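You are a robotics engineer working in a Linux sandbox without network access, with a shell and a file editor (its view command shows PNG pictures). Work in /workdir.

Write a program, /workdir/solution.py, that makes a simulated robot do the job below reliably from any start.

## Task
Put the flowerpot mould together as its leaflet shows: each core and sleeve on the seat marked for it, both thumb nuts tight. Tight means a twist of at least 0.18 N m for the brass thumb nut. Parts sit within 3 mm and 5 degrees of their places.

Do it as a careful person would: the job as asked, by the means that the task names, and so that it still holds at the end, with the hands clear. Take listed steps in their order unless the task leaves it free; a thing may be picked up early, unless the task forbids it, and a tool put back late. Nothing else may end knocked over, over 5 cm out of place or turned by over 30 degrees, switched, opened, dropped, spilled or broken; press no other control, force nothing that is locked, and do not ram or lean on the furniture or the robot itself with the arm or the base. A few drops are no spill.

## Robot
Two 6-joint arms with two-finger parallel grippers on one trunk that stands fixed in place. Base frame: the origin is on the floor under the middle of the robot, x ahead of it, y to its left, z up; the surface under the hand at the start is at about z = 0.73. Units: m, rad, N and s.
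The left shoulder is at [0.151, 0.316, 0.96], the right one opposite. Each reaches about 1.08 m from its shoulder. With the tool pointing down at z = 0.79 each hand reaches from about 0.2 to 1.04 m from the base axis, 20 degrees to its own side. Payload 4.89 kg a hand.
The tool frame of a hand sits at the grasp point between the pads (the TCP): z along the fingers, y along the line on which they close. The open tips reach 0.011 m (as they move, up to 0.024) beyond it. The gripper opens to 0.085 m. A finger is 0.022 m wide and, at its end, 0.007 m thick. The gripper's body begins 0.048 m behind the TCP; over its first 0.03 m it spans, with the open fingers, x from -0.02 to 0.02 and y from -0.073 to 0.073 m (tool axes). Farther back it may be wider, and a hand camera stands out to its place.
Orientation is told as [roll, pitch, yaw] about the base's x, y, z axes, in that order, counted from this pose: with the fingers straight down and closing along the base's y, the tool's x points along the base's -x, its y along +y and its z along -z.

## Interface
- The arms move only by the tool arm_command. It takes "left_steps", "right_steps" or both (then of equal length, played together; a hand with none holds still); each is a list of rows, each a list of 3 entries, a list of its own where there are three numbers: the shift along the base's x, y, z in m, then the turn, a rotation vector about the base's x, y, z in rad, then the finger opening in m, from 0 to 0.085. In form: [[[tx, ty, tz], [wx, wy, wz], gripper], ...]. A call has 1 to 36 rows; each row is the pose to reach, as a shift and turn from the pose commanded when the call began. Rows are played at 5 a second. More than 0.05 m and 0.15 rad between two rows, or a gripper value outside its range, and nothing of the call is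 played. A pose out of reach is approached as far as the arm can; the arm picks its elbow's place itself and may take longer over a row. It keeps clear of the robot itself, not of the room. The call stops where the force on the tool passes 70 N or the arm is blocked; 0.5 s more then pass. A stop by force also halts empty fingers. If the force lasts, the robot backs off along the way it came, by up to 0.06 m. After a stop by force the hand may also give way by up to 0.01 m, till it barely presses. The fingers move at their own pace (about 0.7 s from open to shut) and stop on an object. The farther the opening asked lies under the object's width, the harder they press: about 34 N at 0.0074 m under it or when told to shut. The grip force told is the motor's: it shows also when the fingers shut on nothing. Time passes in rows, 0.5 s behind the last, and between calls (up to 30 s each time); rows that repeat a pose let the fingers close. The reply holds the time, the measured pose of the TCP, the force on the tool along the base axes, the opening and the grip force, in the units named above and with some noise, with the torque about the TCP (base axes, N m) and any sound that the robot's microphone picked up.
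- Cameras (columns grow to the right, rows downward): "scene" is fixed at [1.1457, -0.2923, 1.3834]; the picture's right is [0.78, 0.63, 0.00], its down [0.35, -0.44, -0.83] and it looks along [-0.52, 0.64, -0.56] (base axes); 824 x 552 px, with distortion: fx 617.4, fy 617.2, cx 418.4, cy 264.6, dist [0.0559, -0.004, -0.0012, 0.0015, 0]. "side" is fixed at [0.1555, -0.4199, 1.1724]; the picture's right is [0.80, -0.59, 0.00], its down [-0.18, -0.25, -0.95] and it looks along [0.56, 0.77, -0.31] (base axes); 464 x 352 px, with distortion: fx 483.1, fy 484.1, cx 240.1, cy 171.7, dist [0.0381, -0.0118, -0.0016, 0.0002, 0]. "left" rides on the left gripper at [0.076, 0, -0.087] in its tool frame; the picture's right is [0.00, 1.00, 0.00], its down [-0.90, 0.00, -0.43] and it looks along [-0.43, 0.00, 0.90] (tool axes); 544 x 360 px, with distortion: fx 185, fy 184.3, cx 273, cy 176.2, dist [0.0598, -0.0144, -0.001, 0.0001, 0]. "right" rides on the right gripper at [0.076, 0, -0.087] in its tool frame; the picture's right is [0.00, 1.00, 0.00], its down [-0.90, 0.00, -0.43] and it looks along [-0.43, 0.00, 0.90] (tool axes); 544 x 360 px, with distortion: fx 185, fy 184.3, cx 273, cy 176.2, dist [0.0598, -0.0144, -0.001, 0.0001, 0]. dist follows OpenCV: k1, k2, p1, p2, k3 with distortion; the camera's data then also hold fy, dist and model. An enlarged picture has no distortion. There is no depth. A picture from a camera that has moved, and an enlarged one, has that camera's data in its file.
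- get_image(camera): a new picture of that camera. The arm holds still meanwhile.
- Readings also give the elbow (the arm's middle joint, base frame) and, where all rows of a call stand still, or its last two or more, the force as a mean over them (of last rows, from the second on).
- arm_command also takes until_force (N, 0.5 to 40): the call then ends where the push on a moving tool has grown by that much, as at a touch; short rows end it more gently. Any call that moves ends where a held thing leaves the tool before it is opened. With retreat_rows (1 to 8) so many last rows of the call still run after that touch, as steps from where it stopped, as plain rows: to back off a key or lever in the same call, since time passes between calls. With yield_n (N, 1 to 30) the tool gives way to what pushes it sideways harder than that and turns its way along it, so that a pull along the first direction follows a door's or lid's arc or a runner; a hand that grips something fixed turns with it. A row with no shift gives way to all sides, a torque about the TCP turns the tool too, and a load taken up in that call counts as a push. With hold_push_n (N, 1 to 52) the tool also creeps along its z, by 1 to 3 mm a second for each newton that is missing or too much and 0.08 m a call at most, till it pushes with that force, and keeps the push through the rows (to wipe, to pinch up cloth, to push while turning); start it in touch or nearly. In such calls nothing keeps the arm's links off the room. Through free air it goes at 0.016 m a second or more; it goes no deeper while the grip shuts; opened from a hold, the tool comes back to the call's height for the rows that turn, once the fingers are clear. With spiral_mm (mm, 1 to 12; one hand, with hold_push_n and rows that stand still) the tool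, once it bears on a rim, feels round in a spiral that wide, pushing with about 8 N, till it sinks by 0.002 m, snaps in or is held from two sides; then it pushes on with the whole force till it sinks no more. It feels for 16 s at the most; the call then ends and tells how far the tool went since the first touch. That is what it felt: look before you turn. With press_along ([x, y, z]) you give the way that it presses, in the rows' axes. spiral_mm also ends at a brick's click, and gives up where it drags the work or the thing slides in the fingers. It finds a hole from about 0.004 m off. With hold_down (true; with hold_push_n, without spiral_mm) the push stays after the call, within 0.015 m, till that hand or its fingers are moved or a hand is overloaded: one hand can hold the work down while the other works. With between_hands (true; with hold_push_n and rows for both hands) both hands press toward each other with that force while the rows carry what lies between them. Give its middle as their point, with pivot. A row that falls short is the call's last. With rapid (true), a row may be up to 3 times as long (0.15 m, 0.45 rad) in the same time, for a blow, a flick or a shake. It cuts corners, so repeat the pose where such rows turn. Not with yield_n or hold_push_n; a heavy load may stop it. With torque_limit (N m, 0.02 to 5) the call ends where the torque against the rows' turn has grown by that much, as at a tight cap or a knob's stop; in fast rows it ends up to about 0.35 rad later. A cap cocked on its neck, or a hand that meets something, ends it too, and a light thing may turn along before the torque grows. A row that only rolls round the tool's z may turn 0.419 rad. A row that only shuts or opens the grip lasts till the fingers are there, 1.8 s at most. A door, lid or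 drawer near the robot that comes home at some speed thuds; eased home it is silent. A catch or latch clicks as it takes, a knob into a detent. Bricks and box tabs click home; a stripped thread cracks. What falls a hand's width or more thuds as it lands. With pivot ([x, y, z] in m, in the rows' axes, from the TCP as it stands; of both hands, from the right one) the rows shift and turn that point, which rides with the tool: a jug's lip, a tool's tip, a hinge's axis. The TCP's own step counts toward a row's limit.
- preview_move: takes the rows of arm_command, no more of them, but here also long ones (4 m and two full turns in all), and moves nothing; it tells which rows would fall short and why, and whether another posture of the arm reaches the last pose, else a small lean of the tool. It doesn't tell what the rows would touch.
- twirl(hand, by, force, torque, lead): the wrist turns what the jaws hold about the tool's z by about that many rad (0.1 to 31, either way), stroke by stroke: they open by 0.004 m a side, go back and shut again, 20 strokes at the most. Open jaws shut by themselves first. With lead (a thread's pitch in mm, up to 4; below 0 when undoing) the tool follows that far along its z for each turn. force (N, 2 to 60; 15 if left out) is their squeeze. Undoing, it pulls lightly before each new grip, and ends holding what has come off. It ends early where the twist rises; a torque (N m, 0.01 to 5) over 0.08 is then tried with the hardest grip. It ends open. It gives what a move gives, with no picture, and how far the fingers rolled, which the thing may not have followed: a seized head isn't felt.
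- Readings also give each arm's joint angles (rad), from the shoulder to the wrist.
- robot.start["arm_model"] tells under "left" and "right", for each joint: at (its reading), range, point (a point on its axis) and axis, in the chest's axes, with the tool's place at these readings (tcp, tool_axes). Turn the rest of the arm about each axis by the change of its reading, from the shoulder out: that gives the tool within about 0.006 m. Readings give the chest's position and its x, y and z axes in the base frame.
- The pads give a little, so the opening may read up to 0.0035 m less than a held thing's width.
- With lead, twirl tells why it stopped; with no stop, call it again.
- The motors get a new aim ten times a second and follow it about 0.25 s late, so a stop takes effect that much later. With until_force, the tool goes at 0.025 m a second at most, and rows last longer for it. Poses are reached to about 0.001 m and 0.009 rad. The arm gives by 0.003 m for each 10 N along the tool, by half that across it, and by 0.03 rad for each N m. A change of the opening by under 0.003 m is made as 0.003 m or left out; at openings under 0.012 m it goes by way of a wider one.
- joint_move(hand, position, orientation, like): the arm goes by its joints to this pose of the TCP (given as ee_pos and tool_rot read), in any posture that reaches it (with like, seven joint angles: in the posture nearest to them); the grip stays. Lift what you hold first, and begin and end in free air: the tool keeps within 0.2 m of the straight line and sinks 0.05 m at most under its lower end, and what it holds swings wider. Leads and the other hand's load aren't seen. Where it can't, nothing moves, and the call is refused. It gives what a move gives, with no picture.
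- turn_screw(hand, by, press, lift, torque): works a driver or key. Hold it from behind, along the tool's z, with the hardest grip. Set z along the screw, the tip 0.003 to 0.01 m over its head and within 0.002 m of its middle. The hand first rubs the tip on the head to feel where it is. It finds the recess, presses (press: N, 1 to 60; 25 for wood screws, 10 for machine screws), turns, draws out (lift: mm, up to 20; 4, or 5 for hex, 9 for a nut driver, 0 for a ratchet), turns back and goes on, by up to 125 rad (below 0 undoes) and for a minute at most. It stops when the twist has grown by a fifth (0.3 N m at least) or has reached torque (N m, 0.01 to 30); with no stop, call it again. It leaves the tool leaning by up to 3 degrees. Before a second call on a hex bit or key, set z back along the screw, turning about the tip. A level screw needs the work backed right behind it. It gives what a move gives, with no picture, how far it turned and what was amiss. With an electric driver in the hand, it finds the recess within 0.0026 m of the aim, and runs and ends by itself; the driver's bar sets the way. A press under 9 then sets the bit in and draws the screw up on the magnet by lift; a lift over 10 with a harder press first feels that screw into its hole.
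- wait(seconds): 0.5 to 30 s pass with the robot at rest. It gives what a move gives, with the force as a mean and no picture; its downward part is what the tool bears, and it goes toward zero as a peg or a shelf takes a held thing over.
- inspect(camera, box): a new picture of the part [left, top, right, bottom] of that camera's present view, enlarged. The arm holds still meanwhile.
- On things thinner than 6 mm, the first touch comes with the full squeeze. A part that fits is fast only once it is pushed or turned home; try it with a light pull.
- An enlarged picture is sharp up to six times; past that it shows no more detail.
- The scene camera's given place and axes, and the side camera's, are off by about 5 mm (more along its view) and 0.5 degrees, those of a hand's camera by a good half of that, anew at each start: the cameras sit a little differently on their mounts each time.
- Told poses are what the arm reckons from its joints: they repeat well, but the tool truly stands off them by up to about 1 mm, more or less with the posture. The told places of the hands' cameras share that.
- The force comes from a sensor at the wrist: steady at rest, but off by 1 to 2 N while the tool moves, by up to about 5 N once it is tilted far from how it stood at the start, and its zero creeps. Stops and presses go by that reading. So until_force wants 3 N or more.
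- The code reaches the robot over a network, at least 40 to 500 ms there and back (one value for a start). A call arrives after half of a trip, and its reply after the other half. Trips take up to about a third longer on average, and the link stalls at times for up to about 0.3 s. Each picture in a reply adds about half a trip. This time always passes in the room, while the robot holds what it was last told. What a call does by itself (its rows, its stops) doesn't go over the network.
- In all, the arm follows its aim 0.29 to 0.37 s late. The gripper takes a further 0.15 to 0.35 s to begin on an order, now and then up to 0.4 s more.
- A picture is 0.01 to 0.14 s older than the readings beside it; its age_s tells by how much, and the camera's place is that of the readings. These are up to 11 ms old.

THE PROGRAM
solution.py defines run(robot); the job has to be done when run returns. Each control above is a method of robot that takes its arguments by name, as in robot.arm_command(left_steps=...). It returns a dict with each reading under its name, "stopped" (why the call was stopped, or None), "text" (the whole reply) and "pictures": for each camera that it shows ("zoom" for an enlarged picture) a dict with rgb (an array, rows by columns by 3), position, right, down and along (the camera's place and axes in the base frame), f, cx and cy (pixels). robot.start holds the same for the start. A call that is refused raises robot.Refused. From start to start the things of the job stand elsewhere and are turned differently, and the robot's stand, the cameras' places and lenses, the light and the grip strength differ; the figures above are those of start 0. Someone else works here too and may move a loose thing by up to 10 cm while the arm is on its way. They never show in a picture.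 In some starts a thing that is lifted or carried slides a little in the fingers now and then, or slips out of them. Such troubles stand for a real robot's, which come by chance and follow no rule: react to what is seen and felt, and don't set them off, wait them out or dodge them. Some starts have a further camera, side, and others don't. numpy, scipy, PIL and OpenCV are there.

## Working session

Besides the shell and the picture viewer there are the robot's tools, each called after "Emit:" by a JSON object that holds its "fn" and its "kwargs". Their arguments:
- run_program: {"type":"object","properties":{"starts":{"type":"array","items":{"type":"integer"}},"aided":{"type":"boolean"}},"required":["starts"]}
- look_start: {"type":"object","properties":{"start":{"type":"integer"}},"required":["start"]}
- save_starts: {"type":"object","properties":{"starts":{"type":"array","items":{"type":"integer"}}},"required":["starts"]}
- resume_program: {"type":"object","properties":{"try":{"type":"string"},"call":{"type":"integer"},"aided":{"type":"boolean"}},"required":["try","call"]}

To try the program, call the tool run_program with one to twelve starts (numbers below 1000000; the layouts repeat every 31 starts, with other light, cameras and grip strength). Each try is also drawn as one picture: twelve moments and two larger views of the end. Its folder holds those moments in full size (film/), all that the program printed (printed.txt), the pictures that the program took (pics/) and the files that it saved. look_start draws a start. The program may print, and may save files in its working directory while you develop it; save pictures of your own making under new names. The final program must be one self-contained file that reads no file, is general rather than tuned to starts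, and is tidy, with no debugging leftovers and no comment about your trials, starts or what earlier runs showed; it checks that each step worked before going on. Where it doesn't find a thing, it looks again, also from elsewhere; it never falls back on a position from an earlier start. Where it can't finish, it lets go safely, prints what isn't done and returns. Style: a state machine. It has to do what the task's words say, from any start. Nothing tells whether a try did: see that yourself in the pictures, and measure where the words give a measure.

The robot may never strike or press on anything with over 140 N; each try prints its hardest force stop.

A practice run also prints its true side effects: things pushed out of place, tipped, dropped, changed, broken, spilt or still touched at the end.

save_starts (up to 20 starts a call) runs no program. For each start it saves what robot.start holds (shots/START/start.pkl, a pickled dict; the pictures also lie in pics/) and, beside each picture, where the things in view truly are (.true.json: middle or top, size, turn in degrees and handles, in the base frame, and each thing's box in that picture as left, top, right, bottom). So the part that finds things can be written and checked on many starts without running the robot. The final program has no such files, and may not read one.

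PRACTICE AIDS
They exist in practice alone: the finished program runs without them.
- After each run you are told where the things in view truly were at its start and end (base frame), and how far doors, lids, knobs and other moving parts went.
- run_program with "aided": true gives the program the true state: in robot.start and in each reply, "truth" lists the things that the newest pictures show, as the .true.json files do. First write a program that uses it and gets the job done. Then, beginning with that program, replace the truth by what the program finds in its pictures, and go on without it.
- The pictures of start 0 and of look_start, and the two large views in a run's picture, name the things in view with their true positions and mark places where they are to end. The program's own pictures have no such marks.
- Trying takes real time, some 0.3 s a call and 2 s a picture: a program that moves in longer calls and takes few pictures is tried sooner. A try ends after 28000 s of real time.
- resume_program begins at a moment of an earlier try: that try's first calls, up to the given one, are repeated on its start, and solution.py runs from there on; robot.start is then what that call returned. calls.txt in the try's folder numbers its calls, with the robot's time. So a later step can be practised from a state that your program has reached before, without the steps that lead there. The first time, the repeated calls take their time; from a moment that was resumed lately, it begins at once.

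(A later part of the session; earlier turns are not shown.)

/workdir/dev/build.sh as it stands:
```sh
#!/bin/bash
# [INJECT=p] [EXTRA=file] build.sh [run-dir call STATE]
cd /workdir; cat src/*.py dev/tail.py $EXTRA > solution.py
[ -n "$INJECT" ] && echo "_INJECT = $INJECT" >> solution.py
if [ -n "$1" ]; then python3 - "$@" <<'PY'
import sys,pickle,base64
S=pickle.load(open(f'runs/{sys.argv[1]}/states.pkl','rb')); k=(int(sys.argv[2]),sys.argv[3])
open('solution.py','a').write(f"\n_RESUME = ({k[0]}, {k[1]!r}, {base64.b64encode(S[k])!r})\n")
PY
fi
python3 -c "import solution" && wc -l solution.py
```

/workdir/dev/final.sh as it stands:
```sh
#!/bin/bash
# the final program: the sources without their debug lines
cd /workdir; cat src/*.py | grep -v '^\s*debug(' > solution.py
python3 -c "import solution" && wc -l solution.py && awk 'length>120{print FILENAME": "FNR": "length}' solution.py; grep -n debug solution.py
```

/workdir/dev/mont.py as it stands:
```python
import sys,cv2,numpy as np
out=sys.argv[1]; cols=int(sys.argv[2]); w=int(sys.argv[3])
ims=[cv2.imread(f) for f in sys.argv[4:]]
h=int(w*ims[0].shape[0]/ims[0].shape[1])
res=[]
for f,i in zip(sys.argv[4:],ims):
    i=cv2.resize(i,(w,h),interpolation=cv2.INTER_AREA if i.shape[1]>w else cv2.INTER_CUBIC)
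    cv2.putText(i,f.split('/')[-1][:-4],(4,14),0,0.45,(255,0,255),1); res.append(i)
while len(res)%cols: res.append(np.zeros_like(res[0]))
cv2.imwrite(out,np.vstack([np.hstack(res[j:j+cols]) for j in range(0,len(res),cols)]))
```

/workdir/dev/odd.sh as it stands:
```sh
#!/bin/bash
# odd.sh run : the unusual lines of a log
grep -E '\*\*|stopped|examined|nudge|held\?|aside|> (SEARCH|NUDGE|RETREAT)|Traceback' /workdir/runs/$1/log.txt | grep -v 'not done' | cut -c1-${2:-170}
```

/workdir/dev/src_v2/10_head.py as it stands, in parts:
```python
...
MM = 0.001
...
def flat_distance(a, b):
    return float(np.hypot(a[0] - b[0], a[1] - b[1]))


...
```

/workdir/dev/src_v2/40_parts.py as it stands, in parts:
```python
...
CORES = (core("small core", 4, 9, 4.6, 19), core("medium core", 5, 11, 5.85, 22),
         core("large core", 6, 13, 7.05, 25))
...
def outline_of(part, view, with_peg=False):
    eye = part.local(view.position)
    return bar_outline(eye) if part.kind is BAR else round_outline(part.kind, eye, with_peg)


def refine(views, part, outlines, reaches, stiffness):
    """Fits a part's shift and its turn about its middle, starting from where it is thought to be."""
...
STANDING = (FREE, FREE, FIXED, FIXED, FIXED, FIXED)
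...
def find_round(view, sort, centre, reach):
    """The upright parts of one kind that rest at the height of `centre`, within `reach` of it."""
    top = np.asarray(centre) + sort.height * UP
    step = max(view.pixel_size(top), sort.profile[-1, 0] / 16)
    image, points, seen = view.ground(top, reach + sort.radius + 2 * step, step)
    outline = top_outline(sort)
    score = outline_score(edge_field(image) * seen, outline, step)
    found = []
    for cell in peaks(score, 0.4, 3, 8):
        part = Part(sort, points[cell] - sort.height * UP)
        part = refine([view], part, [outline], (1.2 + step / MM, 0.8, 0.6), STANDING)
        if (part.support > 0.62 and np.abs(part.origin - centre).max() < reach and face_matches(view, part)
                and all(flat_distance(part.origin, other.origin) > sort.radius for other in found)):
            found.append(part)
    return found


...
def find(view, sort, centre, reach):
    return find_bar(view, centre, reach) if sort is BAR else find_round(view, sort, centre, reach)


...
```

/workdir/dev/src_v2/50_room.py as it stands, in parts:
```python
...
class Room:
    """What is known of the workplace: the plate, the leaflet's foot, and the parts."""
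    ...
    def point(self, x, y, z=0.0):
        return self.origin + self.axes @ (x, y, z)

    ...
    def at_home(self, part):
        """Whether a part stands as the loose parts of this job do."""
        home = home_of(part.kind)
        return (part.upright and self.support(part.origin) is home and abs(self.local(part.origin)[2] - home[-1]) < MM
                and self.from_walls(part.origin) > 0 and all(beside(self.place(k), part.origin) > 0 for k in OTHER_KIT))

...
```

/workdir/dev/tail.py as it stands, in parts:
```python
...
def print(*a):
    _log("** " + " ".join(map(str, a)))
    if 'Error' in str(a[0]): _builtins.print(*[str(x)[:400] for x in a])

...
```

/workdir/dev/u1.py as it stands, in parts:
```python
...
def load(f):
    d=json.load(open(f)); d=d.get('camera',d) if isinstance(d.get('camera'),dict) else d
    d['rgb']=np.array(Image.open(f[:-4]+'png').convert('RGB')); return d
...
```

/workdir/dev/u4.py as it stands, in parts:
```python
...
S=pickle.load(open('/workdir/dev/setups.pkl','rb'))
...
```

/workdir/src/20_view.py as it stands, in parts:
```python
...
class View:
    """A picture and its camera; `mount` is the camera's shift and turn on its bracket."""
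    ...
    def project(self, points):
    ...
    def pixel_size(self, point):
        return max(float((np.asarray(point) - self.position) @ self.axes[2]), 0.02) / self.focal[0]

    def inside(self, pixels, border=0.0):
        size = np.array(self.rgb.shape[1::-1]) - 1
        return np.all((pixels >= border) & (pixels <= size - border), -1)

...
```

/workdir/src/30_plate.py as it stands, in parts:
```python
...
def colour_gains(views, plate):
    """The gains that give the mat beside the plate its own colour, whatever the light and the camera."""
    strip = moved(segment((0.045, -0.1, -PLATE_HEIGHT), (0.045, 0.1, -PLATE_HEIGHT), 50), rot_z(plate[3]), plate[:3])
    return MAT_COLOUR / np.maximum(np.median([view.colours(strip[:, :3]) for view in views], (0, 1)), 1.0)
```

View /workdir/dev/m.png

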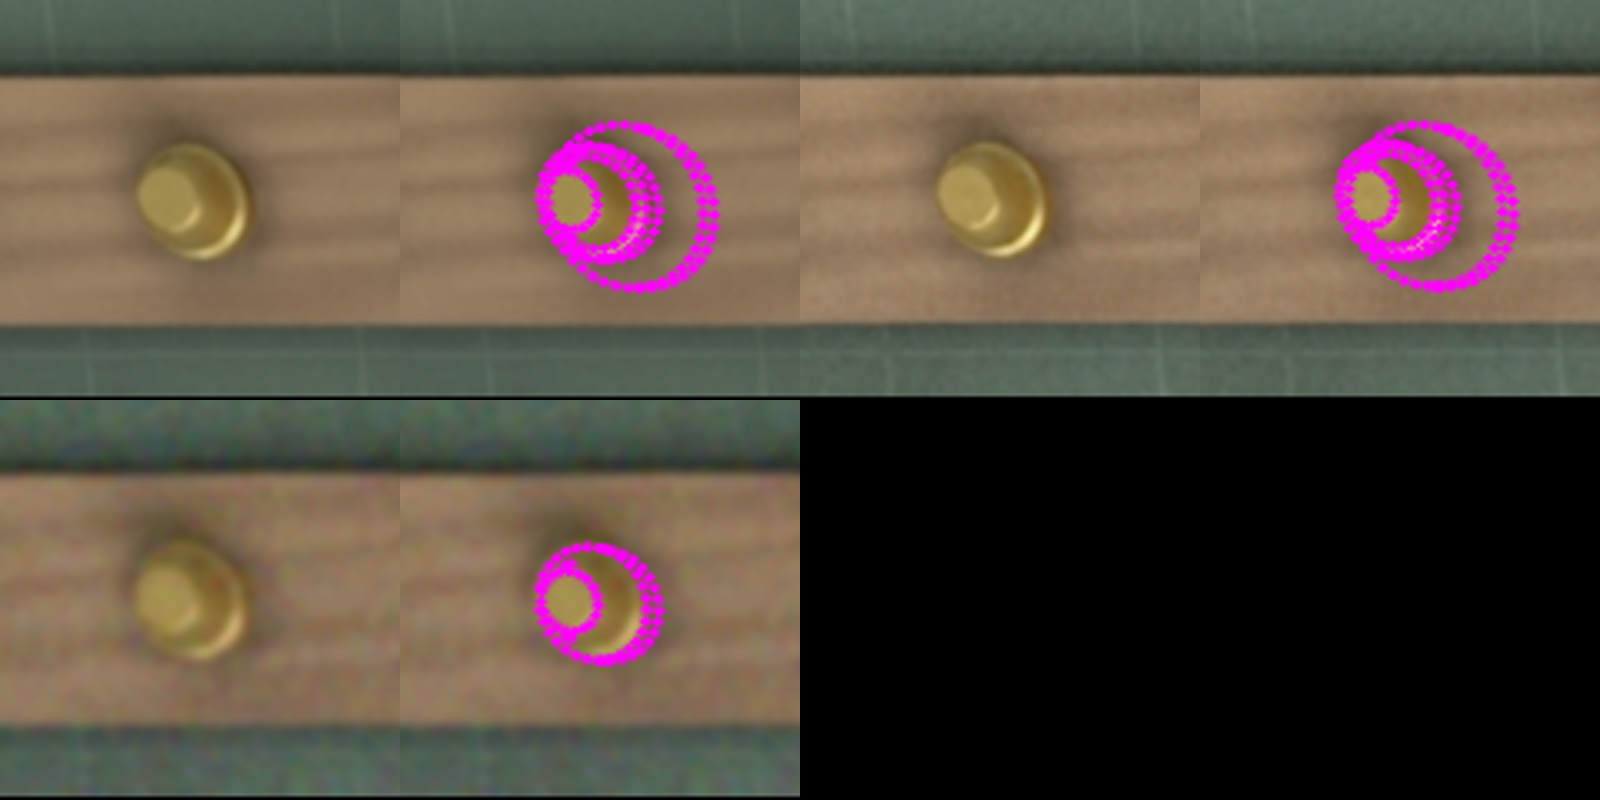

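```bash
cd /workdir && cat > dev/u7.py <<'EOF'
src=open('/workdir/dev/u4.py').read().rsplit('if __name__',1)[0]; exec(src)
R,F=[],[]
for run in [r for r in S if r[:3] in ('016','017','024','029')]:
    s=S[run]; fs=s['fs']; mount,plate=s['mount'],s['plate']; room=Room(plate)
    gains=colour_gains([View(load(f),mount) for f in fs[1:8]],plate)
    for f in fs[9:31]:
        v=View(load(f),mount,gains); c=room.point(0.035,0.144,-0.001)
        if not v.inside(v.project(np.array([c+(d,0,0) for d in (-0.05,0,0.05)]))).any(): continue
        if v.pixel_size(c)>0.0008: continue
        for sort in CORES:
            t=[t for t in s['truth'] if NM[t['name']] is sort][0]
            for p in find(v,sort,c,0.07):
                if not room.at_home(p): continue
                full=refine([v],p,[outline_of(p,v)],(0.8,0.6),STANDING).support
                flange=refine([v],p,[outline_of(p,v)],(1.2,0.8,0.6),STANDING).support
                (R if flat_distance(p.origin,t['centre'])<0.004 else F).append((p.support,full,flange))
R,F=np.array(R),np.array(F); np.set_printoptions(precision=2)
print(len(R),len(F))
for A in (R,F): print(np.percentile(np.c_[A,(A[:,0]+A[:,1])/2],[0,2,10,50,90,98,100],axis=0).T)
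EOF
python3 dev/u7.py
```

```text
299 83
[[0.62 0.62 0.72 0.82 0.93 1.   1.  ]
 [0.41 0.46 0.69 0.76 0.86 0.94 0.97]
 [0.4  0.46 0.69 0.76 0.86 0.94 0.98]
 [0.52 0.55 0.71 0.8  0.87 0.95 0.98]]
[[0.62 0.62 0.62 0.65 0.7  0.73 0.75]
 [0.22 0.26 0.3  0.38 0.46 0.55 0.6 ]
 [0.23 0.25 0.29 0.37 0.45 0.54 0.56]
 [0.45 0.46 0.47 0.51 0.57 0.61 0.62]]
```

```bash
cd /workdir && python3 - <<'EOF'
def sub(f,a,b):
    s=open(f).read(); assert s.count(a)==1,(f,a,s.count(a)); open(f,'w').write(s.replace(a,b))
sub('src/40_parts.py','''(1.2 + step / MM, 0.8, 0.6), STANDING)
''','''(1.2 + step / MM, 0.8, 0.6), STANDING)
        if sort in CORES:                    # the flange tells a core's top from the whole of a smaller core
            whole = refine([view], part, [outline_of(part, view)], (0.8, 0.6), STANDING)
            part.support = (part.support + whole.support) / 2
''')
EOF
dev/build.sh
```

```text
2027 solution.py
```

Emit:
{"fn": "run_program", "kwargs": {"starts": [12,2342], "aided": true}}

```text
start 12: the program ran to its end; ended at 1024 s after 380 calls; force stops 0; side effects: none; picture: runs/035_start12/film.png
truly, at the start (base frame, m): small brass core middle [0.683, 0.5, 0.748], turned -90.0 degrees; yellow mould sleeve middle [0.492, 0.281, 0.747], turned -28.0 degrees; white pouring cup middle [0.628, 0.205, 0.745], turned -90.0 degrees; medium brass core middle [0.738, 0.5, 0.749], turned -90.0 degrees; red mould sleeve middle [0.621, 0.563, 0.747], turned -85.0 degrees; white pouring cup middle [0.683, 0.205, 0.745], turned -90.0 degrees; large brass core middle [0.628, 0.5, 0.751], turned -90.0 degrees; blue mould sleeve middle [0.679, 0.134, 0.747], turned 169.0 degrees; white pouring cup middle [0.738, 0.205, 0.745], turned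 -90.0 degrees; black clamp bar middle [0.83, 0.399, 0.735], turned -86.0 degrees; steel spacer middle [0.541, 0.265, 0.747], turned 55.0 degrees; steel spacer middle [0.837, 0.27, 0.747], turned 102.0 degrees; brass thumb nut middle [0.813, 0.139, 0.737], turned 153.0 degrees; brass thumb nut middle [0.752, 0.354, 0.737], turned 67.0 degrees; green door panel middle [0.635, 0.035, 0.789], turned -90.0 degrees; glazed wall pane middle [0.675, 0.035, 0.789], turned -90.0 degrees
truly, at the end (base frame, m): small brass core middle [0.648, 0.398, 0.749], turned -90.0 degrees; yellow mould sleeve middle [0.648, 0.399, 0.761], turned -52.0 degrees; white pouring cup middle [0.648, 0.397, 0.791], turned -90.0 degrees; medium brass core middle [0.648, 0.355, 0.75], turned -90.0 degrees; red mould sleeve middle [0.648, 0.355, 0.761], turned -86.0 degrees; white pouring cup middle [0.648, 0.355, 0.791], turned -90.0 degrees; large brass core middle [0.648, 0.312, 0.752], turned -60.0 degrees; blue mould sleeve middle [0.648, 0.312, 0.761], turned 169.0 degrees; white pouring cup middle [0.648, 0.312, 0.791], turned -90.0 degrees; black clamp bar middle [0.648, 0.355, 0.783], turned -90.0 degrees; steel spacer middle [0.648, 0.433, 0.761], turned 56.0 degrees; steel spacer middle [0.648, 0.277, 0.761], turned 103.0 degrees; brass thumb nut middle [0.648, 0.277, 0.795], turned 143.0 degrees; brass thumb nut middle [0.648, 0.433, 0.795], turned 111.0 degrees; mould leaflet middle [1.026, 0.358, 0.863], turned -92.0 degrees; grooved white post middle [0.817, 0.074, 0.801], turned -90.0 degrees
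left: 0

start 2342: the program ran to its end; ended at 1232 s after 535 calls; force stops 0; side effects: none; picture: runs/035_start2342/film.png
truly, at the start (base frame, m): small brass core middle [0.533, 0.5, 0.748], turned -90.0 degrees; yellow mould sleeve middle [0.372, 0.286, 0.747], turned -91.0 degrees; white pouring cup middle [0.478, 0.205, 0.745], turned -90.0 degrees; medium brass core middle [0.588, 0.5, 0.749], turned -90.0 degrees; red mould sleeve middle [0.417, 0.455, 0.747], turned 20.0 degrees; white pouring cup middle [0.533, 0.205, 0.745], turned -90.0 degrees; large brass core middle [0.478, 0.5, 0.751], turned -90.0 degrees; blue mould sleeve middle [0.414, 0.555, 0.747], turned -128.0 degrees; white pouring cup middle [0.588, 0.205, 0.745], turned -90.0 degrees; black clamp bar middle [0.681, 0.392, 0.735], turned 92.0 degrees; steel spacer middle [0.626, 0.393, 0.747], turned -62.0 degrees; steel spacer middle [0.644, 0.199, 0.747], turned -98.0 degrees; brass thumb nut middle [0.609, 0.555, 0.737], turned -154.0 degrees; brass thumb nut middle [0.534, 0.574, 0.737], turned 48.0 degrees; green door panel middle [0.485, 0.035, 0.789], turned -90.0 degrees; glazed wall pane middle [0.525, 0.035, 0.789], turned -90.0 degrees
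truly, at the end (base frame, m): small brass core middle [0.498, 0.398, 0.749], turned -86.0 degrees; yellow mould sleeve middle [0.498, 0.398, 0.761], turned -90.0 degrees; white pouring cup middle [0.497, 0.398, 0.791], turned -90.0 degrees; medium brass core middle [0.498, 0.355, 0.75], turned -60.0 degrees; red mould sleeve middle [0.497, 0.355, 0.761], turned 19.0 degrees; white pouring cup middle [0.498, 0.312, 0.791], turned -88.0 degrees; large brass core middle [0.498, 0.312, 0.752], turned -54.0 degrees; blue mould sleeve middle [0.498, 0.312, 0.761], turned -106.0 degrees; white pouring cup middle [0.498, 0.355, 0.791], turned -90.0 degrees; black clamp bar middle [0.498, 0.355, 0.783], turned 90.0 degrees; steel spacer middle [0.498, 0.277, 0.761], turned -67.0 degrees; steel spacer middle [0.498, 0.433, 0.761], turned -112.0 degrees; brass thumb nut middle [0.498, 0.277, 0.795], turned -106.0 degrees; brass thumb nut middle [0.498, 0.433, 0.795], turned 57.0 degrees; mould leaflet middle [0.841, 0.365, 0.863], turned -92.0 degrees; brick plinth middle [0.545, -0.13, 0.74], turned -90.0 degrees
left: 0
```

```bash
cd /workdir; dev/final.sh; for r in 035_start12 035_start2342; do echo == $r; grep -E 'gains|calibrated|survey' runs/$r/log.txt | cut -c1-700; dev/odd.sh $r; grep -E 'located|close|grip |check' runs/$r/log.txt | awk '{printf "%s:%s ", substr($3,1,3), substr($4,2)}'; echo; done; cd runs/035_start12; python3 /workdir/dev/mont.py /workdir/dev/m.png 5 340 $(ls d*.jpg | awk 'NR%3==1' | head -35)
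```

```text
1898 solution.py
== 035_start12
32 #17 calibrated [ 0.468 -0.368  1.548  1.689  3.748 -6.343] [ 0.647  0.354  0.744 -0.   ] 0.2322 7
32 #17 gains [63.  64.7 65. ]
68 #43 survey (np.float64(0.2840000000000001), np.float64(0.04000000000000031), np.float64(0.2220000000000001)) [('clamp b', [182, 45], 0.9), ('medium ', [90, 145], 0.75), ('small c', [36, 144], 0.72), ('spacer', [188, -86], 0.9), ('thumb n', [165, -216], 0.88), ('blue sl', [31, -221], 0.99), ('pouring', [35, -150], 0.97), ('pouring', [90, -150], 0.96), ('thumb n', [104, -2], 0.99), ('pouring', [-20, -150], 1.0), ('yellow ', [-156, -74], 0.87), ('spacer', [-107, -90], 0.85), ('red sle', [-27, 208], 0.96), ('large c', [-20, 145], 0.81)]
1019 #379 > RETREAT
loc:0.78 clo:0.93 clo:0.93 gri:0.89 che:0.70 loc:0.79 clo:1.00 clo:1.00 gri:0.79 che:0.72 loc:0.92 clo:1.00 clo:0.95 gri:0.73 che:0.78 che:0.93 che:0.88 che:0.95 loc:0.69 clo:1.00 clo:1.00 gri:0.89 che:1.00 loc:0.93 clo:1.00 clo:0.99 gri:0.94 che:1.00 loc:0.87 clo:1.00 clo:1.00 gri:0.87 che:1.00 loc:0.96 clo:0.93 clo:0.97 gri:0.73 che:0.82 loc:0.91 clo:1.00 clo:1.00 gri:0.71 che:0.79 che:1.00 che:1.00 che:0.99 che:0.90 che:0.84 loc:0.91 clo:0.74 clo:0.68 gri:0.69 che:0.87 che:0.87 loc:0.91 clo:0.97 clo:1.00 gri:0.90 che:0.93 loc:0.81 clo:0.93 clo:0.96 gri:0.80 che:0.91 loc:1.00 clo:0.91 clo:0.93 gri:0.86 che:0.87 loc:1.00 clo:0.96 clo:0.85 gri:0.77 che:0.76 loc:0.97 clo:0.97 clo:0.91 gri:0.79 che:0.78 che:0.88 che:0.88 che:0.94 che:0.94 che:0.96 
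== 035_start2342
28 #17 calibrated [ 1.173 -0.148  1.881  2.037 -0.824 -0.079] [ 0.499  0.356  0.744 -0.001] 0.1568 7
28 #17 gains [123.9  80.9  64. ]
54 #43 survey (np.float64(0.24800000000000005), np.float64(0.04000000000000031), np.float64(0.2300000000000001)) [('clamp b', [183, 38], 0.98), ('spacer', [128, 38], 0.96), ('thumb n', [112, 200], 1.0), ('thumb n', [36, 219], 1.0), ('medium ', [90, 145], 0.76), ('small c', [35, 145], 0.75), ('pouring', [90, -150], 1.0), ('spacer', [146, -155], 0.99), ('pouring', [35, -150], 0.99), ('pouring', [-20, -150], 1.0), ('yellow ', [-126, -69], 0.91), ('blue sl', [-84, 200], 0.99), ('large c', [-20, 145], 0.8), ('red sle', [-81, 100], 0.99)]
148 #99 stopped: stopped in row 6 (left hand): the held thing left the tool
148 #99 ** CARRY: stopped in row 6 (left hand): the held thing left the tool; the commanded pose is now the measured one
150 #100 held? 0 [39.9 90.1 49. ]
153 #102 > SEARCH
167 #110 examined s0.00 [39.9 90.1  2. ] 0 [25.4 83.9 -0.2] 161 | err [ -9.9 -46.3 -13.3] true tilt 0
198 #120 examined s0.64 [ 35.8 132.    2. ] 0.88 [ 36.2 130.9  12.8] 0.2056 | err [ 1.   0.6 -0.2] true tilt 0
248 #149 ** CARRY: the yellow sleeve has shifted in the fingers
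249 #150 held? 0.0284 [-0.4 42.8 48.5]
255 #152 aside [-0.1 -0.5  3.6 -1.  -4.   1. ] [-99.6  19.9  30.6]
258 #154 > SEARCH
275 #162 examined s0.81 [-100.1   19.6    2. ] 0 [-99.   20.7   3. ] 0.3733 | err [ 0.7  0.5 -0.1] true tilt 0
535 #311 stopped: stopped in row 7 (left hand): the held thing left the tool
535 #311 ** SET_ASIDE: stopped in row 7 (left hand): the held thing left the tool; the commanded pose is now the measured one
536 #312 held? 0 [ 69.7 135.7  19.3]
540 #314 > SEARCH
556 #323 examined s0.00 [ 69.7 135.7  15. ] 0 [ 72.1 146.4  16.1] 59.02 | err [ 39.9 -28.8  17.1] true tilt 90
578 #333 examined s0.79 [109.1 195.9  15. ] 0.92 [111.6 200.1  -7.1] 0.6688 | err [ 1.4  0.8 -0.2] true tilt 0
593 #341 examined s0.65 [ 34.3 173.9  15. ] 0.71 [ 32.8 175.8  -0.5] 90.26 | err [0.6 0.6 0.4] true tilt 90
620 #353 stopped: stopped in row 7 (left hand): the held thing left the tool
620 #353 ** SET_ASIDE: stopped in row 7 (left hand): the held thing left the tool; the commanded pose is now the measured one
622 #354 held? 0 [-54.7 165.7  23.1]
625 #356 > SEARCH
640 #364 examined s0.23 [-54.7 165.7   2. ] 0 [-40.1 179.5  18.4] 100.5 | err [-25.3  -0.7  25.4] true tilt 0
661 #373 examined s0.80 [-14.7 181.1   2. ] 1 [-14.5 181.3  -6.9] 1.227 | err [ 0.4  1.1 -0. ] true tilt 0
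689 #387 aside [ 0.1 -0.5 -0.2 -0.  -0.  -0. ] [-100.2  119.6   15.8]
917 #429 aside [ 0.1  0.6  0.  -3.   1.  -3.9] [158.8  74.1  14.6]
1230 #534 > RETREAT
loc:0.78 clo:0.93 clo:0.75 gri:0.90 che:0.65 loc:0.91 clo:0.95 clo:0.82 gri:0.83 che:0.78 loc:0.93 clo:1.00 clo:0.85 clo:0.95 clo:0.95 gri:0.72 che:0.82 che:1.00 che:1.00 che:1.00 loc:1.00 clo:0.96 clo:1.00 gri:0.28 clo:0.97 clo:0.99 gri:0.92 che:0.94 loc:1.00 clo:1.00 clo:1.00 gri:0.88 che:1.00 loc:1.00 clo:0.97 clo:0.97 gri:0.89 che:0.94 loc:1.00 clo:1.00 clo:1.00 gri:0.89 che:0.87 loc:0.99 clo:1.00 clo:0.99 gri:0.78 che:0.82 che:1.00 che:1.00 che:0.99 che:0.91 che:0.84 loc:0.98 clo:0.90 clo:0.89 gri:0.80 che:0.88 che:0.84 loc:1.00 clo:0.97 clo:0.99 clo:0.86 clo:0.76 clo:1.00 clo:0.99 loc:1.00 clo:1.00 clo:1.00 gri:0.85 che:0.94 loc:1.00 clo:0.99 clo:1.00 loc:1.00 clo:1.00 clo:1.00 gri:0.92 che:0.93 loc:1.00 clo:0.97 clo:0.91 gri:0.87 che:0.96 loc:1.00 clo:0.99 clo:0.96 gri:0.91 che:0.94 loc:1.00 clo:0.97 clo:0.93 gri:0.90 che:0.91 che:0.96 che:0.90 che:0.96 che:1.00 che:0.99 
```

View /workdir/dev/m.png

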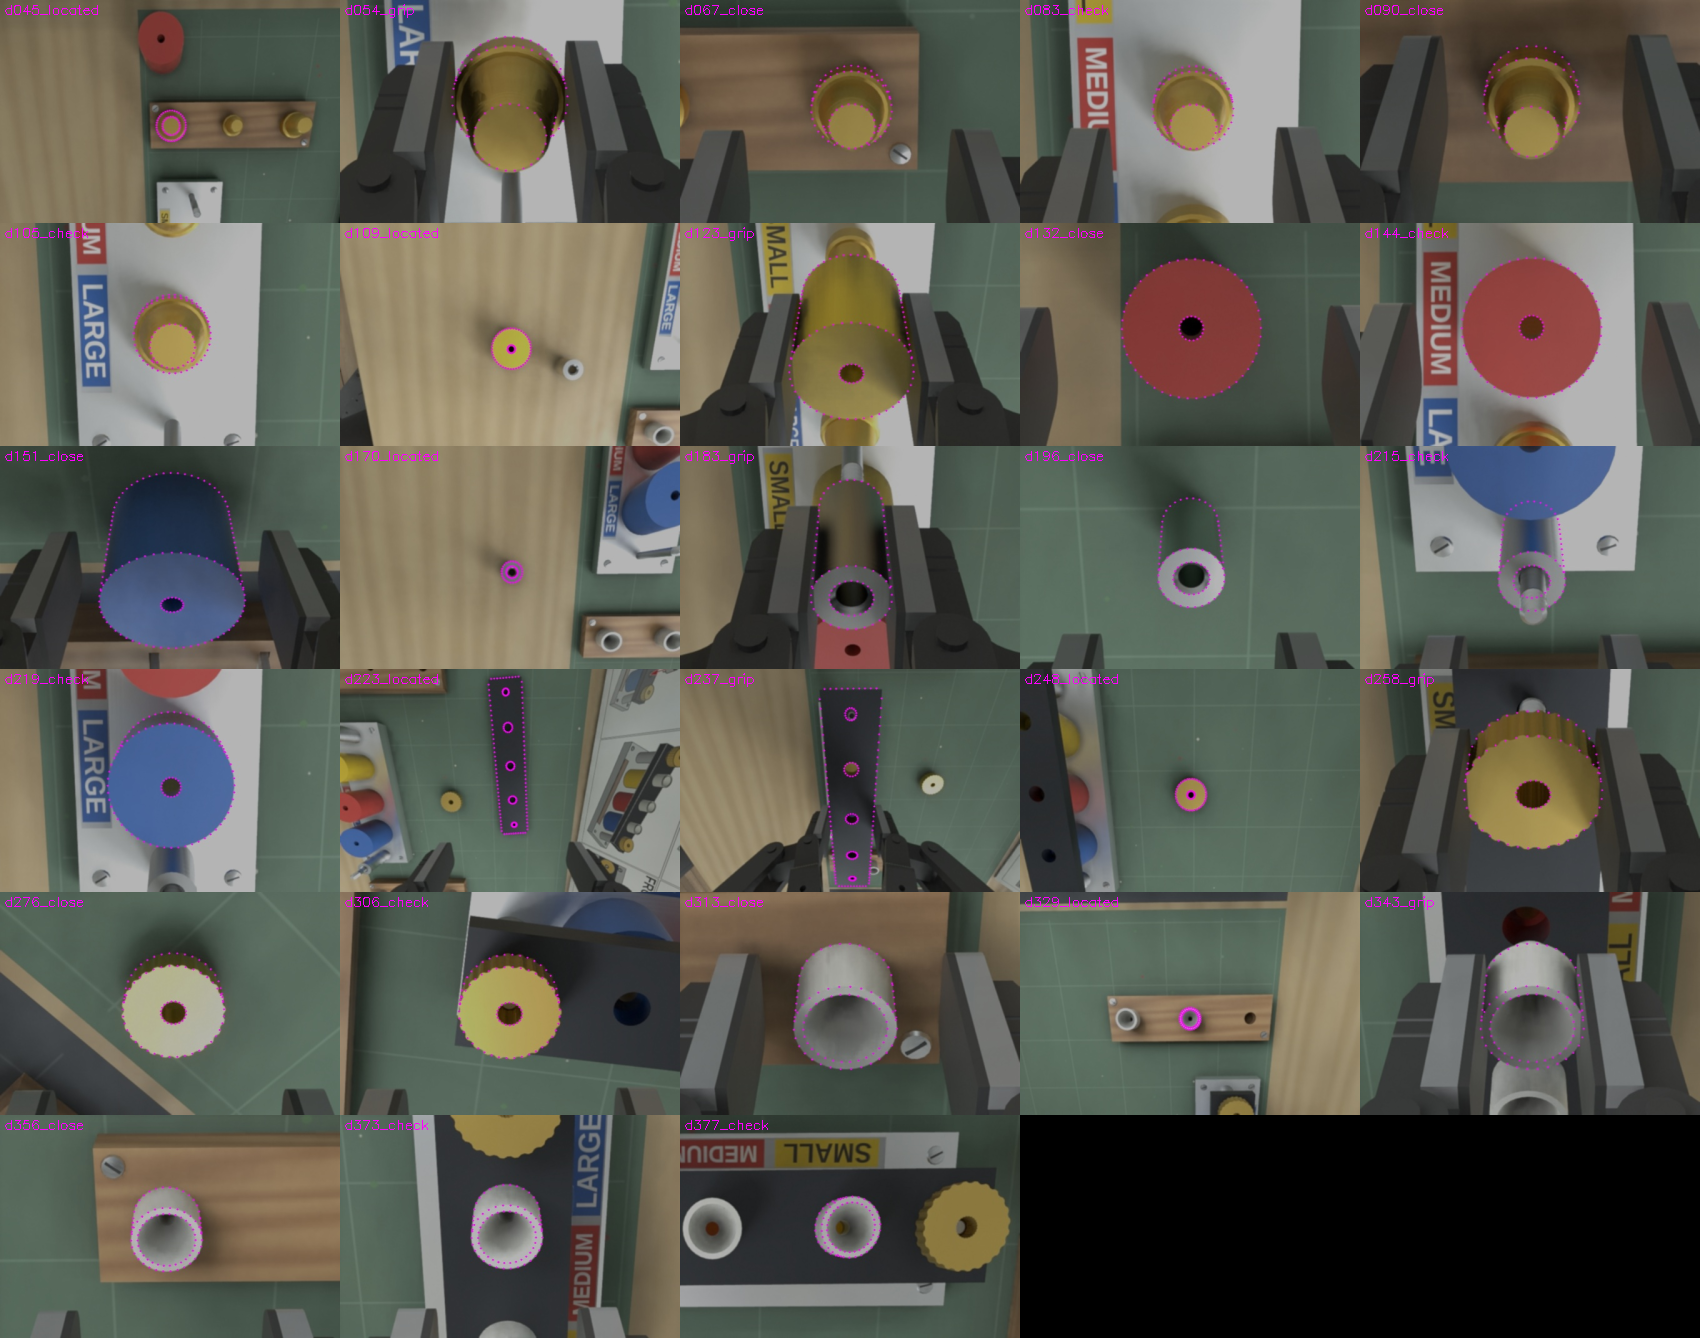

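```bash
cd /workdir && python3 - <<'EOF'
import pickle
F={3091:dict(g=0.45,n=2.0), 3033:dict(b=2.0), 3083:dict(n=10), 3063:dict(g=(1.55,1.25,0.9))}
keys={tuple(round(float(x),3) for x in pickle.load(open(f'shots/{s}/start.pkl','rb'))['left_ee_pos']):f for s,f in F.items()}
open('dev/x_fault.py','w').write(f'''
_FAULTS = {keys!r}
_plain_run = run
def run(robot):
    key = min(_FAULTS, key=lambda k: np.abs(np.array(k) - robot.start['left_ee_pos']).max())
    fault, rng = _FAULTS[key], np.random.default_rng(0)
    _builtins.print('fault', fault)
    def degrade(rgb, g=1.0, b=0, n=0):
        im = rgb.astype(np.float32) * np.float32(g)
        if b: im = cv2.GaussianBlur(im, (0, 0), b)
        if n: im = im + rng.normal(0, n, im.shape)
        return np.clip(np.round(im), 0, 255).astype(np.uint8)
    class Faulty:
        start, Refused = robot.start, robot.Refused
        def __getattr__(s, name): return getattr(robot, name)
        def inspect(s, **kw):
            r = robot.inspect(**kw); z = r['pictures']['zoom']; z['rgb'] = degrade(z['rgb'], **fault); return r
    _plain_run(Faulty())
''')
print(keys)
EOF
EXTRA=dev/x_fault.py dev/build.sh
```

```text
{(0.307, 0.469, 1.089): {'g': 0.45, 'n': 2.0}, (0.34, 0.446, 1.096): {'b': 2.0}, (0.331, 0.512, 1.063): {'n': 10}, (0.466, 0.531, 1.076): {'g': (1.55, 1.25, 0.9)}}
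2045 solution.py
```

Emit:
{"fn": "run_program", "kwargs": {"starts": [3091,3033,3083,3063], "aided": true}}

```text
start 3091: the program ran to its end; ended at 936 s after 416 calls; force stops 0; side effects: none; picture: runs/036_start3091/film.png
truly, at the start (base frame, m): small brass core middle [0.633, 0.45, 0.748], turned -90.0 degrees; yellow mould sleeve middle [0.733, 0.492, 0.747], turned 73.0 degrees; white pouring cup middle [0.578, 0.155, 0.745], turned -90.0 degrees; medium brass core middle [0.688, 0.45, 0.749], turned -90.0 degrees; red mould sleeve middle [0.517, 0.098, 0.747], turned -133.0 degrees; white pouring cup middle [0.633, 0.155, 0.745], turned -90.0 degrees; large brass core middle [0.578, 0.45, 0.751], turned -90.0 degrees; blue mould sleeve middle [0.632, 0.534, 0.747], turned -1.0 degrees; white pouring cup middle [0.688, 0.155, 0.745], turned -90.0 degrees; black clamp bar middle [0.759, 0.18, 0.735], turned -91.0 degrees; steel spacer middle [0.821, 0.161, 0.747], turned 70.0 degrees; steel spacer middle [0.687, 0.339, 0.747], turned -176.0 degrees; brass thumb nut middle [0.749, 0.422, 0.737], turned -113.0 degrees; brass thumb nut middle [0.577, 0.504, 0.737], turned -38.0 degrees; green door panel middle [0.585, -0.015, 0.789], turned -90.0 degrees; glazed wall pane middle [0.625, -0.015, 0.789], turned -90.0 degrees
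truly, at the end (base frame, m): small brass core middle [0.598, 0.348, 0.749], turned -91.0 degrees; yellow mould sleeve middle [0.597, 0.348, 0.761], turned 81.0 degrees; white pouring cup middle [0.598, 0.262, 0.791], turned -90.0 degrees; medium brass core middle [0.598, 0.305, 0.75], turned -98.0 degrees; red mould sleeve middle [0.599, 0.305, 0.761], turned -132.0 degrees; white pouring cup middle [0.598, 0.305, 0.791], turned -90.0 degrees; large brass core middle [0.598, 0.262, 0.752], turned -59.0 degrees; blue mould sleeve middle [0.598, 0.262, 0.761], turned 6.0 degrees; white pouring cup middle [0.598, 0.348, 0.791], turned -90.0 degrees; black clamp bar middle [0.598, 0.305, 0.783], turned -90.0 degrees; steel spacer middle [0.598, 0.227, 0.761], turned -175.0 degrees; brass thumb nut middle [0.598, 0.383, 0.795], turned -67.0 degrees; brass thumb nut middle [0.598, 0.227, 0.795], turned -3.0 degrees; mould leaflet middle [0.957, 0.32, 0.863], turned -91.0 degrees; grooved white post middle [0.767, 0.024, 0.801], turned -90.0 degrees; grooved white post middle [0.819, 0.024, 0.801], turned -90.0 degrees
fault {'g': 0.45, 'n': 2.0}
left: 0

start 3033: the program ran to its end; ended at 1478 s after 708 calls; force stops 0; side effects: none; picture: runs/036_start3033/film.png
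truly, at the start (base frame, m): small brass core middle [0.583, 0.5, 0.748], turned -90.0 degrees; yellow mould sleeve middle [0.47, 0.507, 0.747], turned -142.0 degrees; white pouring cup middle [0.528, 0.205, 0.745], turned -90.0 degrees; medium brass core middle [0.638, 0.5, 0.749], turned -90.0 degrees; red mould sleeve middle [0.627, 0.292, 0.747], turned -99.0 degrees; white pouring cup middle [0.583, 0.205, 0.745], turned -90.0 degrees; large brass core middle [0.528, 0.5, 0.751], turned -90.0 degrees; blue mould sleeve middle [0.704, 0.201, 0.747], turned 74.0 degrees; white pouring cup middle [0.638, 0.205, 0.745], turned -90.0 degrees; black clamp bar middle [0.38, 0.311, 0.735], turned 54.0 degrees; steel spacer middle [0.688, 0.142, 0.747], turned 169.0 degrees; steel spacer middle [0.679, 0.253, 0.747], turned -82.0 degrees; brass thumb nut middle [0.737, 0.485, 0.737], turned 92.0 degrees; brass thumb nut middle [0.573, 0.569, 0.737], turned -25.0 degrees; green door panel middle [0.535, 0.035, 0.789], turned -90.0 degrees; glazed wall pane middle [0.575, 0.035, 0.789], turned -90.0 degrees
truly, at the end (base frame, m): small brass core middle [0.548, 0.398, 0.749], turned -90.0 degrees; yellow mould sleeve middle [0.548, 0.398, 0.761], turned -133.0 degrees; white pouring cup middle [0.528, 0.205, 0.745], turned -90.0 degrees; medium brass core middle [0.548, 0.355, 0.75], turned -98.0 degrees; red mould sleeve middle [0.548, 0.355, 0.761], turned -98.0 degrees; white pouring cup middle [0.583, 0.205, 0.745], turned -90.0 degrees; large brass core middle [0.548, 0.312, 0.752], turned -45.0 degrees; blue mould sleeve middle [0.548, 0.312, 0.761], turned 74.0 degrees; white pouring cup middle [0.638, 0.205, 0.745], turned -90.0 degrees; black clamp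 bar middle [0.38, 0.311, 0.735], turned 54.0 degrees; steel spacer middle [0.688, 0.142, 0.747], turned 169.0 degrees; steel spacer middle [0.548, 0.433, 0.761], turned -133.0 degrees; brass thumb nut middle [0.737, 0.485, 0.737], turned 92.0 degrees; brass thumb nut middle [0.573, 0.569, 0.737], turned -25.0 degrees; green door panel middle [0.535, 0.035, 0.789], turned -90.0 degrees; glazed wall pane middle [0.575, 0.035, 0.789], turned -90.0 degrees
fault {'b': 2.0}
left: 7

start 3083: the program ran to its end; ended at 1078 s after 408 calls; force stops 0; side effects: none; picture: runs/036_start3083/film.png
truly, at the start (base frame, m): small brass core middle [0.533, 0.6, 0.748], turned -90.0 degrees; yellow mould sleeve middle [0.532, 0.669, 0.747], turned 13.0 degrees; white pouring cup middle [0.478, 0.305, 0.745], turned -90.0 degrees; medium brass core middle [0.588, 0.6, 0.749], turned -90.0 degrees; red mould sleeve middle [0.639, 0.46, 0.747], turned 166.0 degrees; white pouring cup middle [0.533, 0.305, 0.745], turned -90.0 degrees; large brass core middle [0.478, 0.6, 0.751], turned -90.0 degrees; blue mould sleeve middle [0.558, 0.238, 0.747], turned 112.0 degrees; white pouring cup middle [0.588, 0.305, 0.745], turned -90.0 degrees; black clamp bar middle [0.693, 0.302, 0.735], turned 113.0 degrees; steel spacer middle [0.339, 0.346, 0.747], turned 137.0 degrees; steel spacer middle [0.544, 0.434, 0.747], turned 115.0 degrees; brass thumb nut middle [0.674, 0.657, 0.737], turned 55.0 degrees; brass thumb nut middle [0.728, 0.457, 0.737], turned -87.0 degrees; glazed wall pane middle [0.561, 0.135, 0.789], turned -90.0 degrees; glazed wall pane middle [0.525, 0.135, 0.789], turned -90.0 degrees
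truly, at the end (base frame, m): small brass core middle [0.498, 0.498, 0.749], turned -90.0 degrees; yellow mould sleeve middle [0.498, 0.498, 0.761], turned 15.0 degrees; white pouring cup middle [0.499, 0.498, 0.791], turned -90.0 degrees; medium brass core middle [0.498, 0.455, 0.75], turned -105.0 degrees; red mould sleeve middle [0.498, 0.455, 0.761], turned 168.0 degrees; white pouring cup middle [0.499, 0.412, 0.791], turned -88.0 degrees; large brass core middle [0.498, 0.412, 0.752], turned -142.0 degrees; blue mould sleeve middle [0.498, 0.412, 0.761], turned 127.0 degrees; white pouring cup middle [0.499, 0.455, 0.791], turned -91.0 degrees; black clamp bar middle [0.499, 0.455, 0.783], turned 90.0 degrees; steel spacer middle [0.498, 0.533, 0.761], turned 139.0 degrees; steel spacer middle [0.498, 0.377, 0.761], turned 31.0 degrees; brass thumb nut middle [0.498, 0.377, 0.795], turned 104.0 degrees; brass thumb nut middle [0.498, 0.533, 0.795], turned -26.0 degrees; mould leaflet middle [0.873, 0.42, 0.863], turned -87.0 degrees; grooved white post middle [0.667, 0.174, 0.801], turned -90.0 degrees
fault {'n': 10}
left: 0

start 3063: the program ran to its end; ended at 939 s after 399 calls; force stops 0; side effects: none; picture: runs/036_start3063/film.png
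truly, at the start (base frame, m): small brass core middle [0.683, 0.55, 0.748], turned -90.0 degrees; yellow mould sleeve middle [0.848, 0.385, 0.747], turned -136.0 degrees; white pouring cup middle [0.628, 0.255, 0.745], turned -90.0 degrees; medium brass core middle [0.738, 0.55, 0.749], turned -90.0 degrees; red mould sleeve middle [0.547, 0.398, 0.747], turned -84.0 degrees; white pouring cup middle [0.683, 0.255, 0.745], turned -90.0 degrees; large brass core middle [0.628, 0.55, 0.751], turned -90.0 degrees; blue mould sleeve middle [0.738, 0.422, 0.747], turned -142.0 degrees; white pouring cup middle [0.738, 0.255, 0.745], turned -90.0 degrees; black clamp bar middle [0.722, 0.2, 0.735], turned 9.0 degrees; steel spacer middle [0.764, 0.357, 0.747], turned -178.0 degrees; steel spacer middle [0.57, 0.303, 0.747], turned -111.0 degrees; brass thumb nut middle [0.538, 0.537, 0.737], turned -151.0 degrees; brass thumb nut middle [0.775, 0.601, 0.737], turned -159.0 degrees; green door panel middle [0.635, 0.085, 0.789], turned -90.0 degrees; glazed wall pane middle [0.675, 0.085, 0.789], turned -90.0 degrees
truly, at the end (base frame, m): small brass core middle [0.648, 0.448, 0.749], turned -90.0 degrees; yellow mould sleeve middle [0.648, 0.448, 0.761], turned -136.0 degrees; white pouring cup middle [0.648, 0.361, 0.791], turned -90.0 degrees; medium brass core middle [0.648, 0.405, 0.75], turned -60.0 degrees; red mould sleeve middle [0.648, 0.405, 0.761], turned -85.0 degrees; white pouring cup middle [0.648, 0.404, 0.791], turned -90.0 degrees; large brass core middle [0.648, 0.362, 0.752], turned -120.0 degrees; blue mould sleeve middle [0.648, 0.362, 0.761], turned -142.0 degrees; white pouring cup middle [0.648, 0.448, 0.791], turned -90.0 degrees;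 black clamp bar middle [0.648, 0.405, 0.783], turned 90.0 degrees; steel spacer middle [0.648, 0.483, 0.761], turned 178.0 degrees; steel spacer middle [0.648, 0.327, 0.761], turned -112.0 degrees; brass thumb nut middle [0.648, 0.327, 0.795], turned -104.0 degrees; brass thumb nut middle [0.648, 0.483, 0.795], turned -125.0 degrees; mould leaflet middle [1.004, 0.408, 0.863], turned -87.0 degrees; grooved white post middle [0.817, 0.124, 0.801], turned -90.0 degrees
fault {'g': (1.55, 1.25, 0.9)}
left: 0
```

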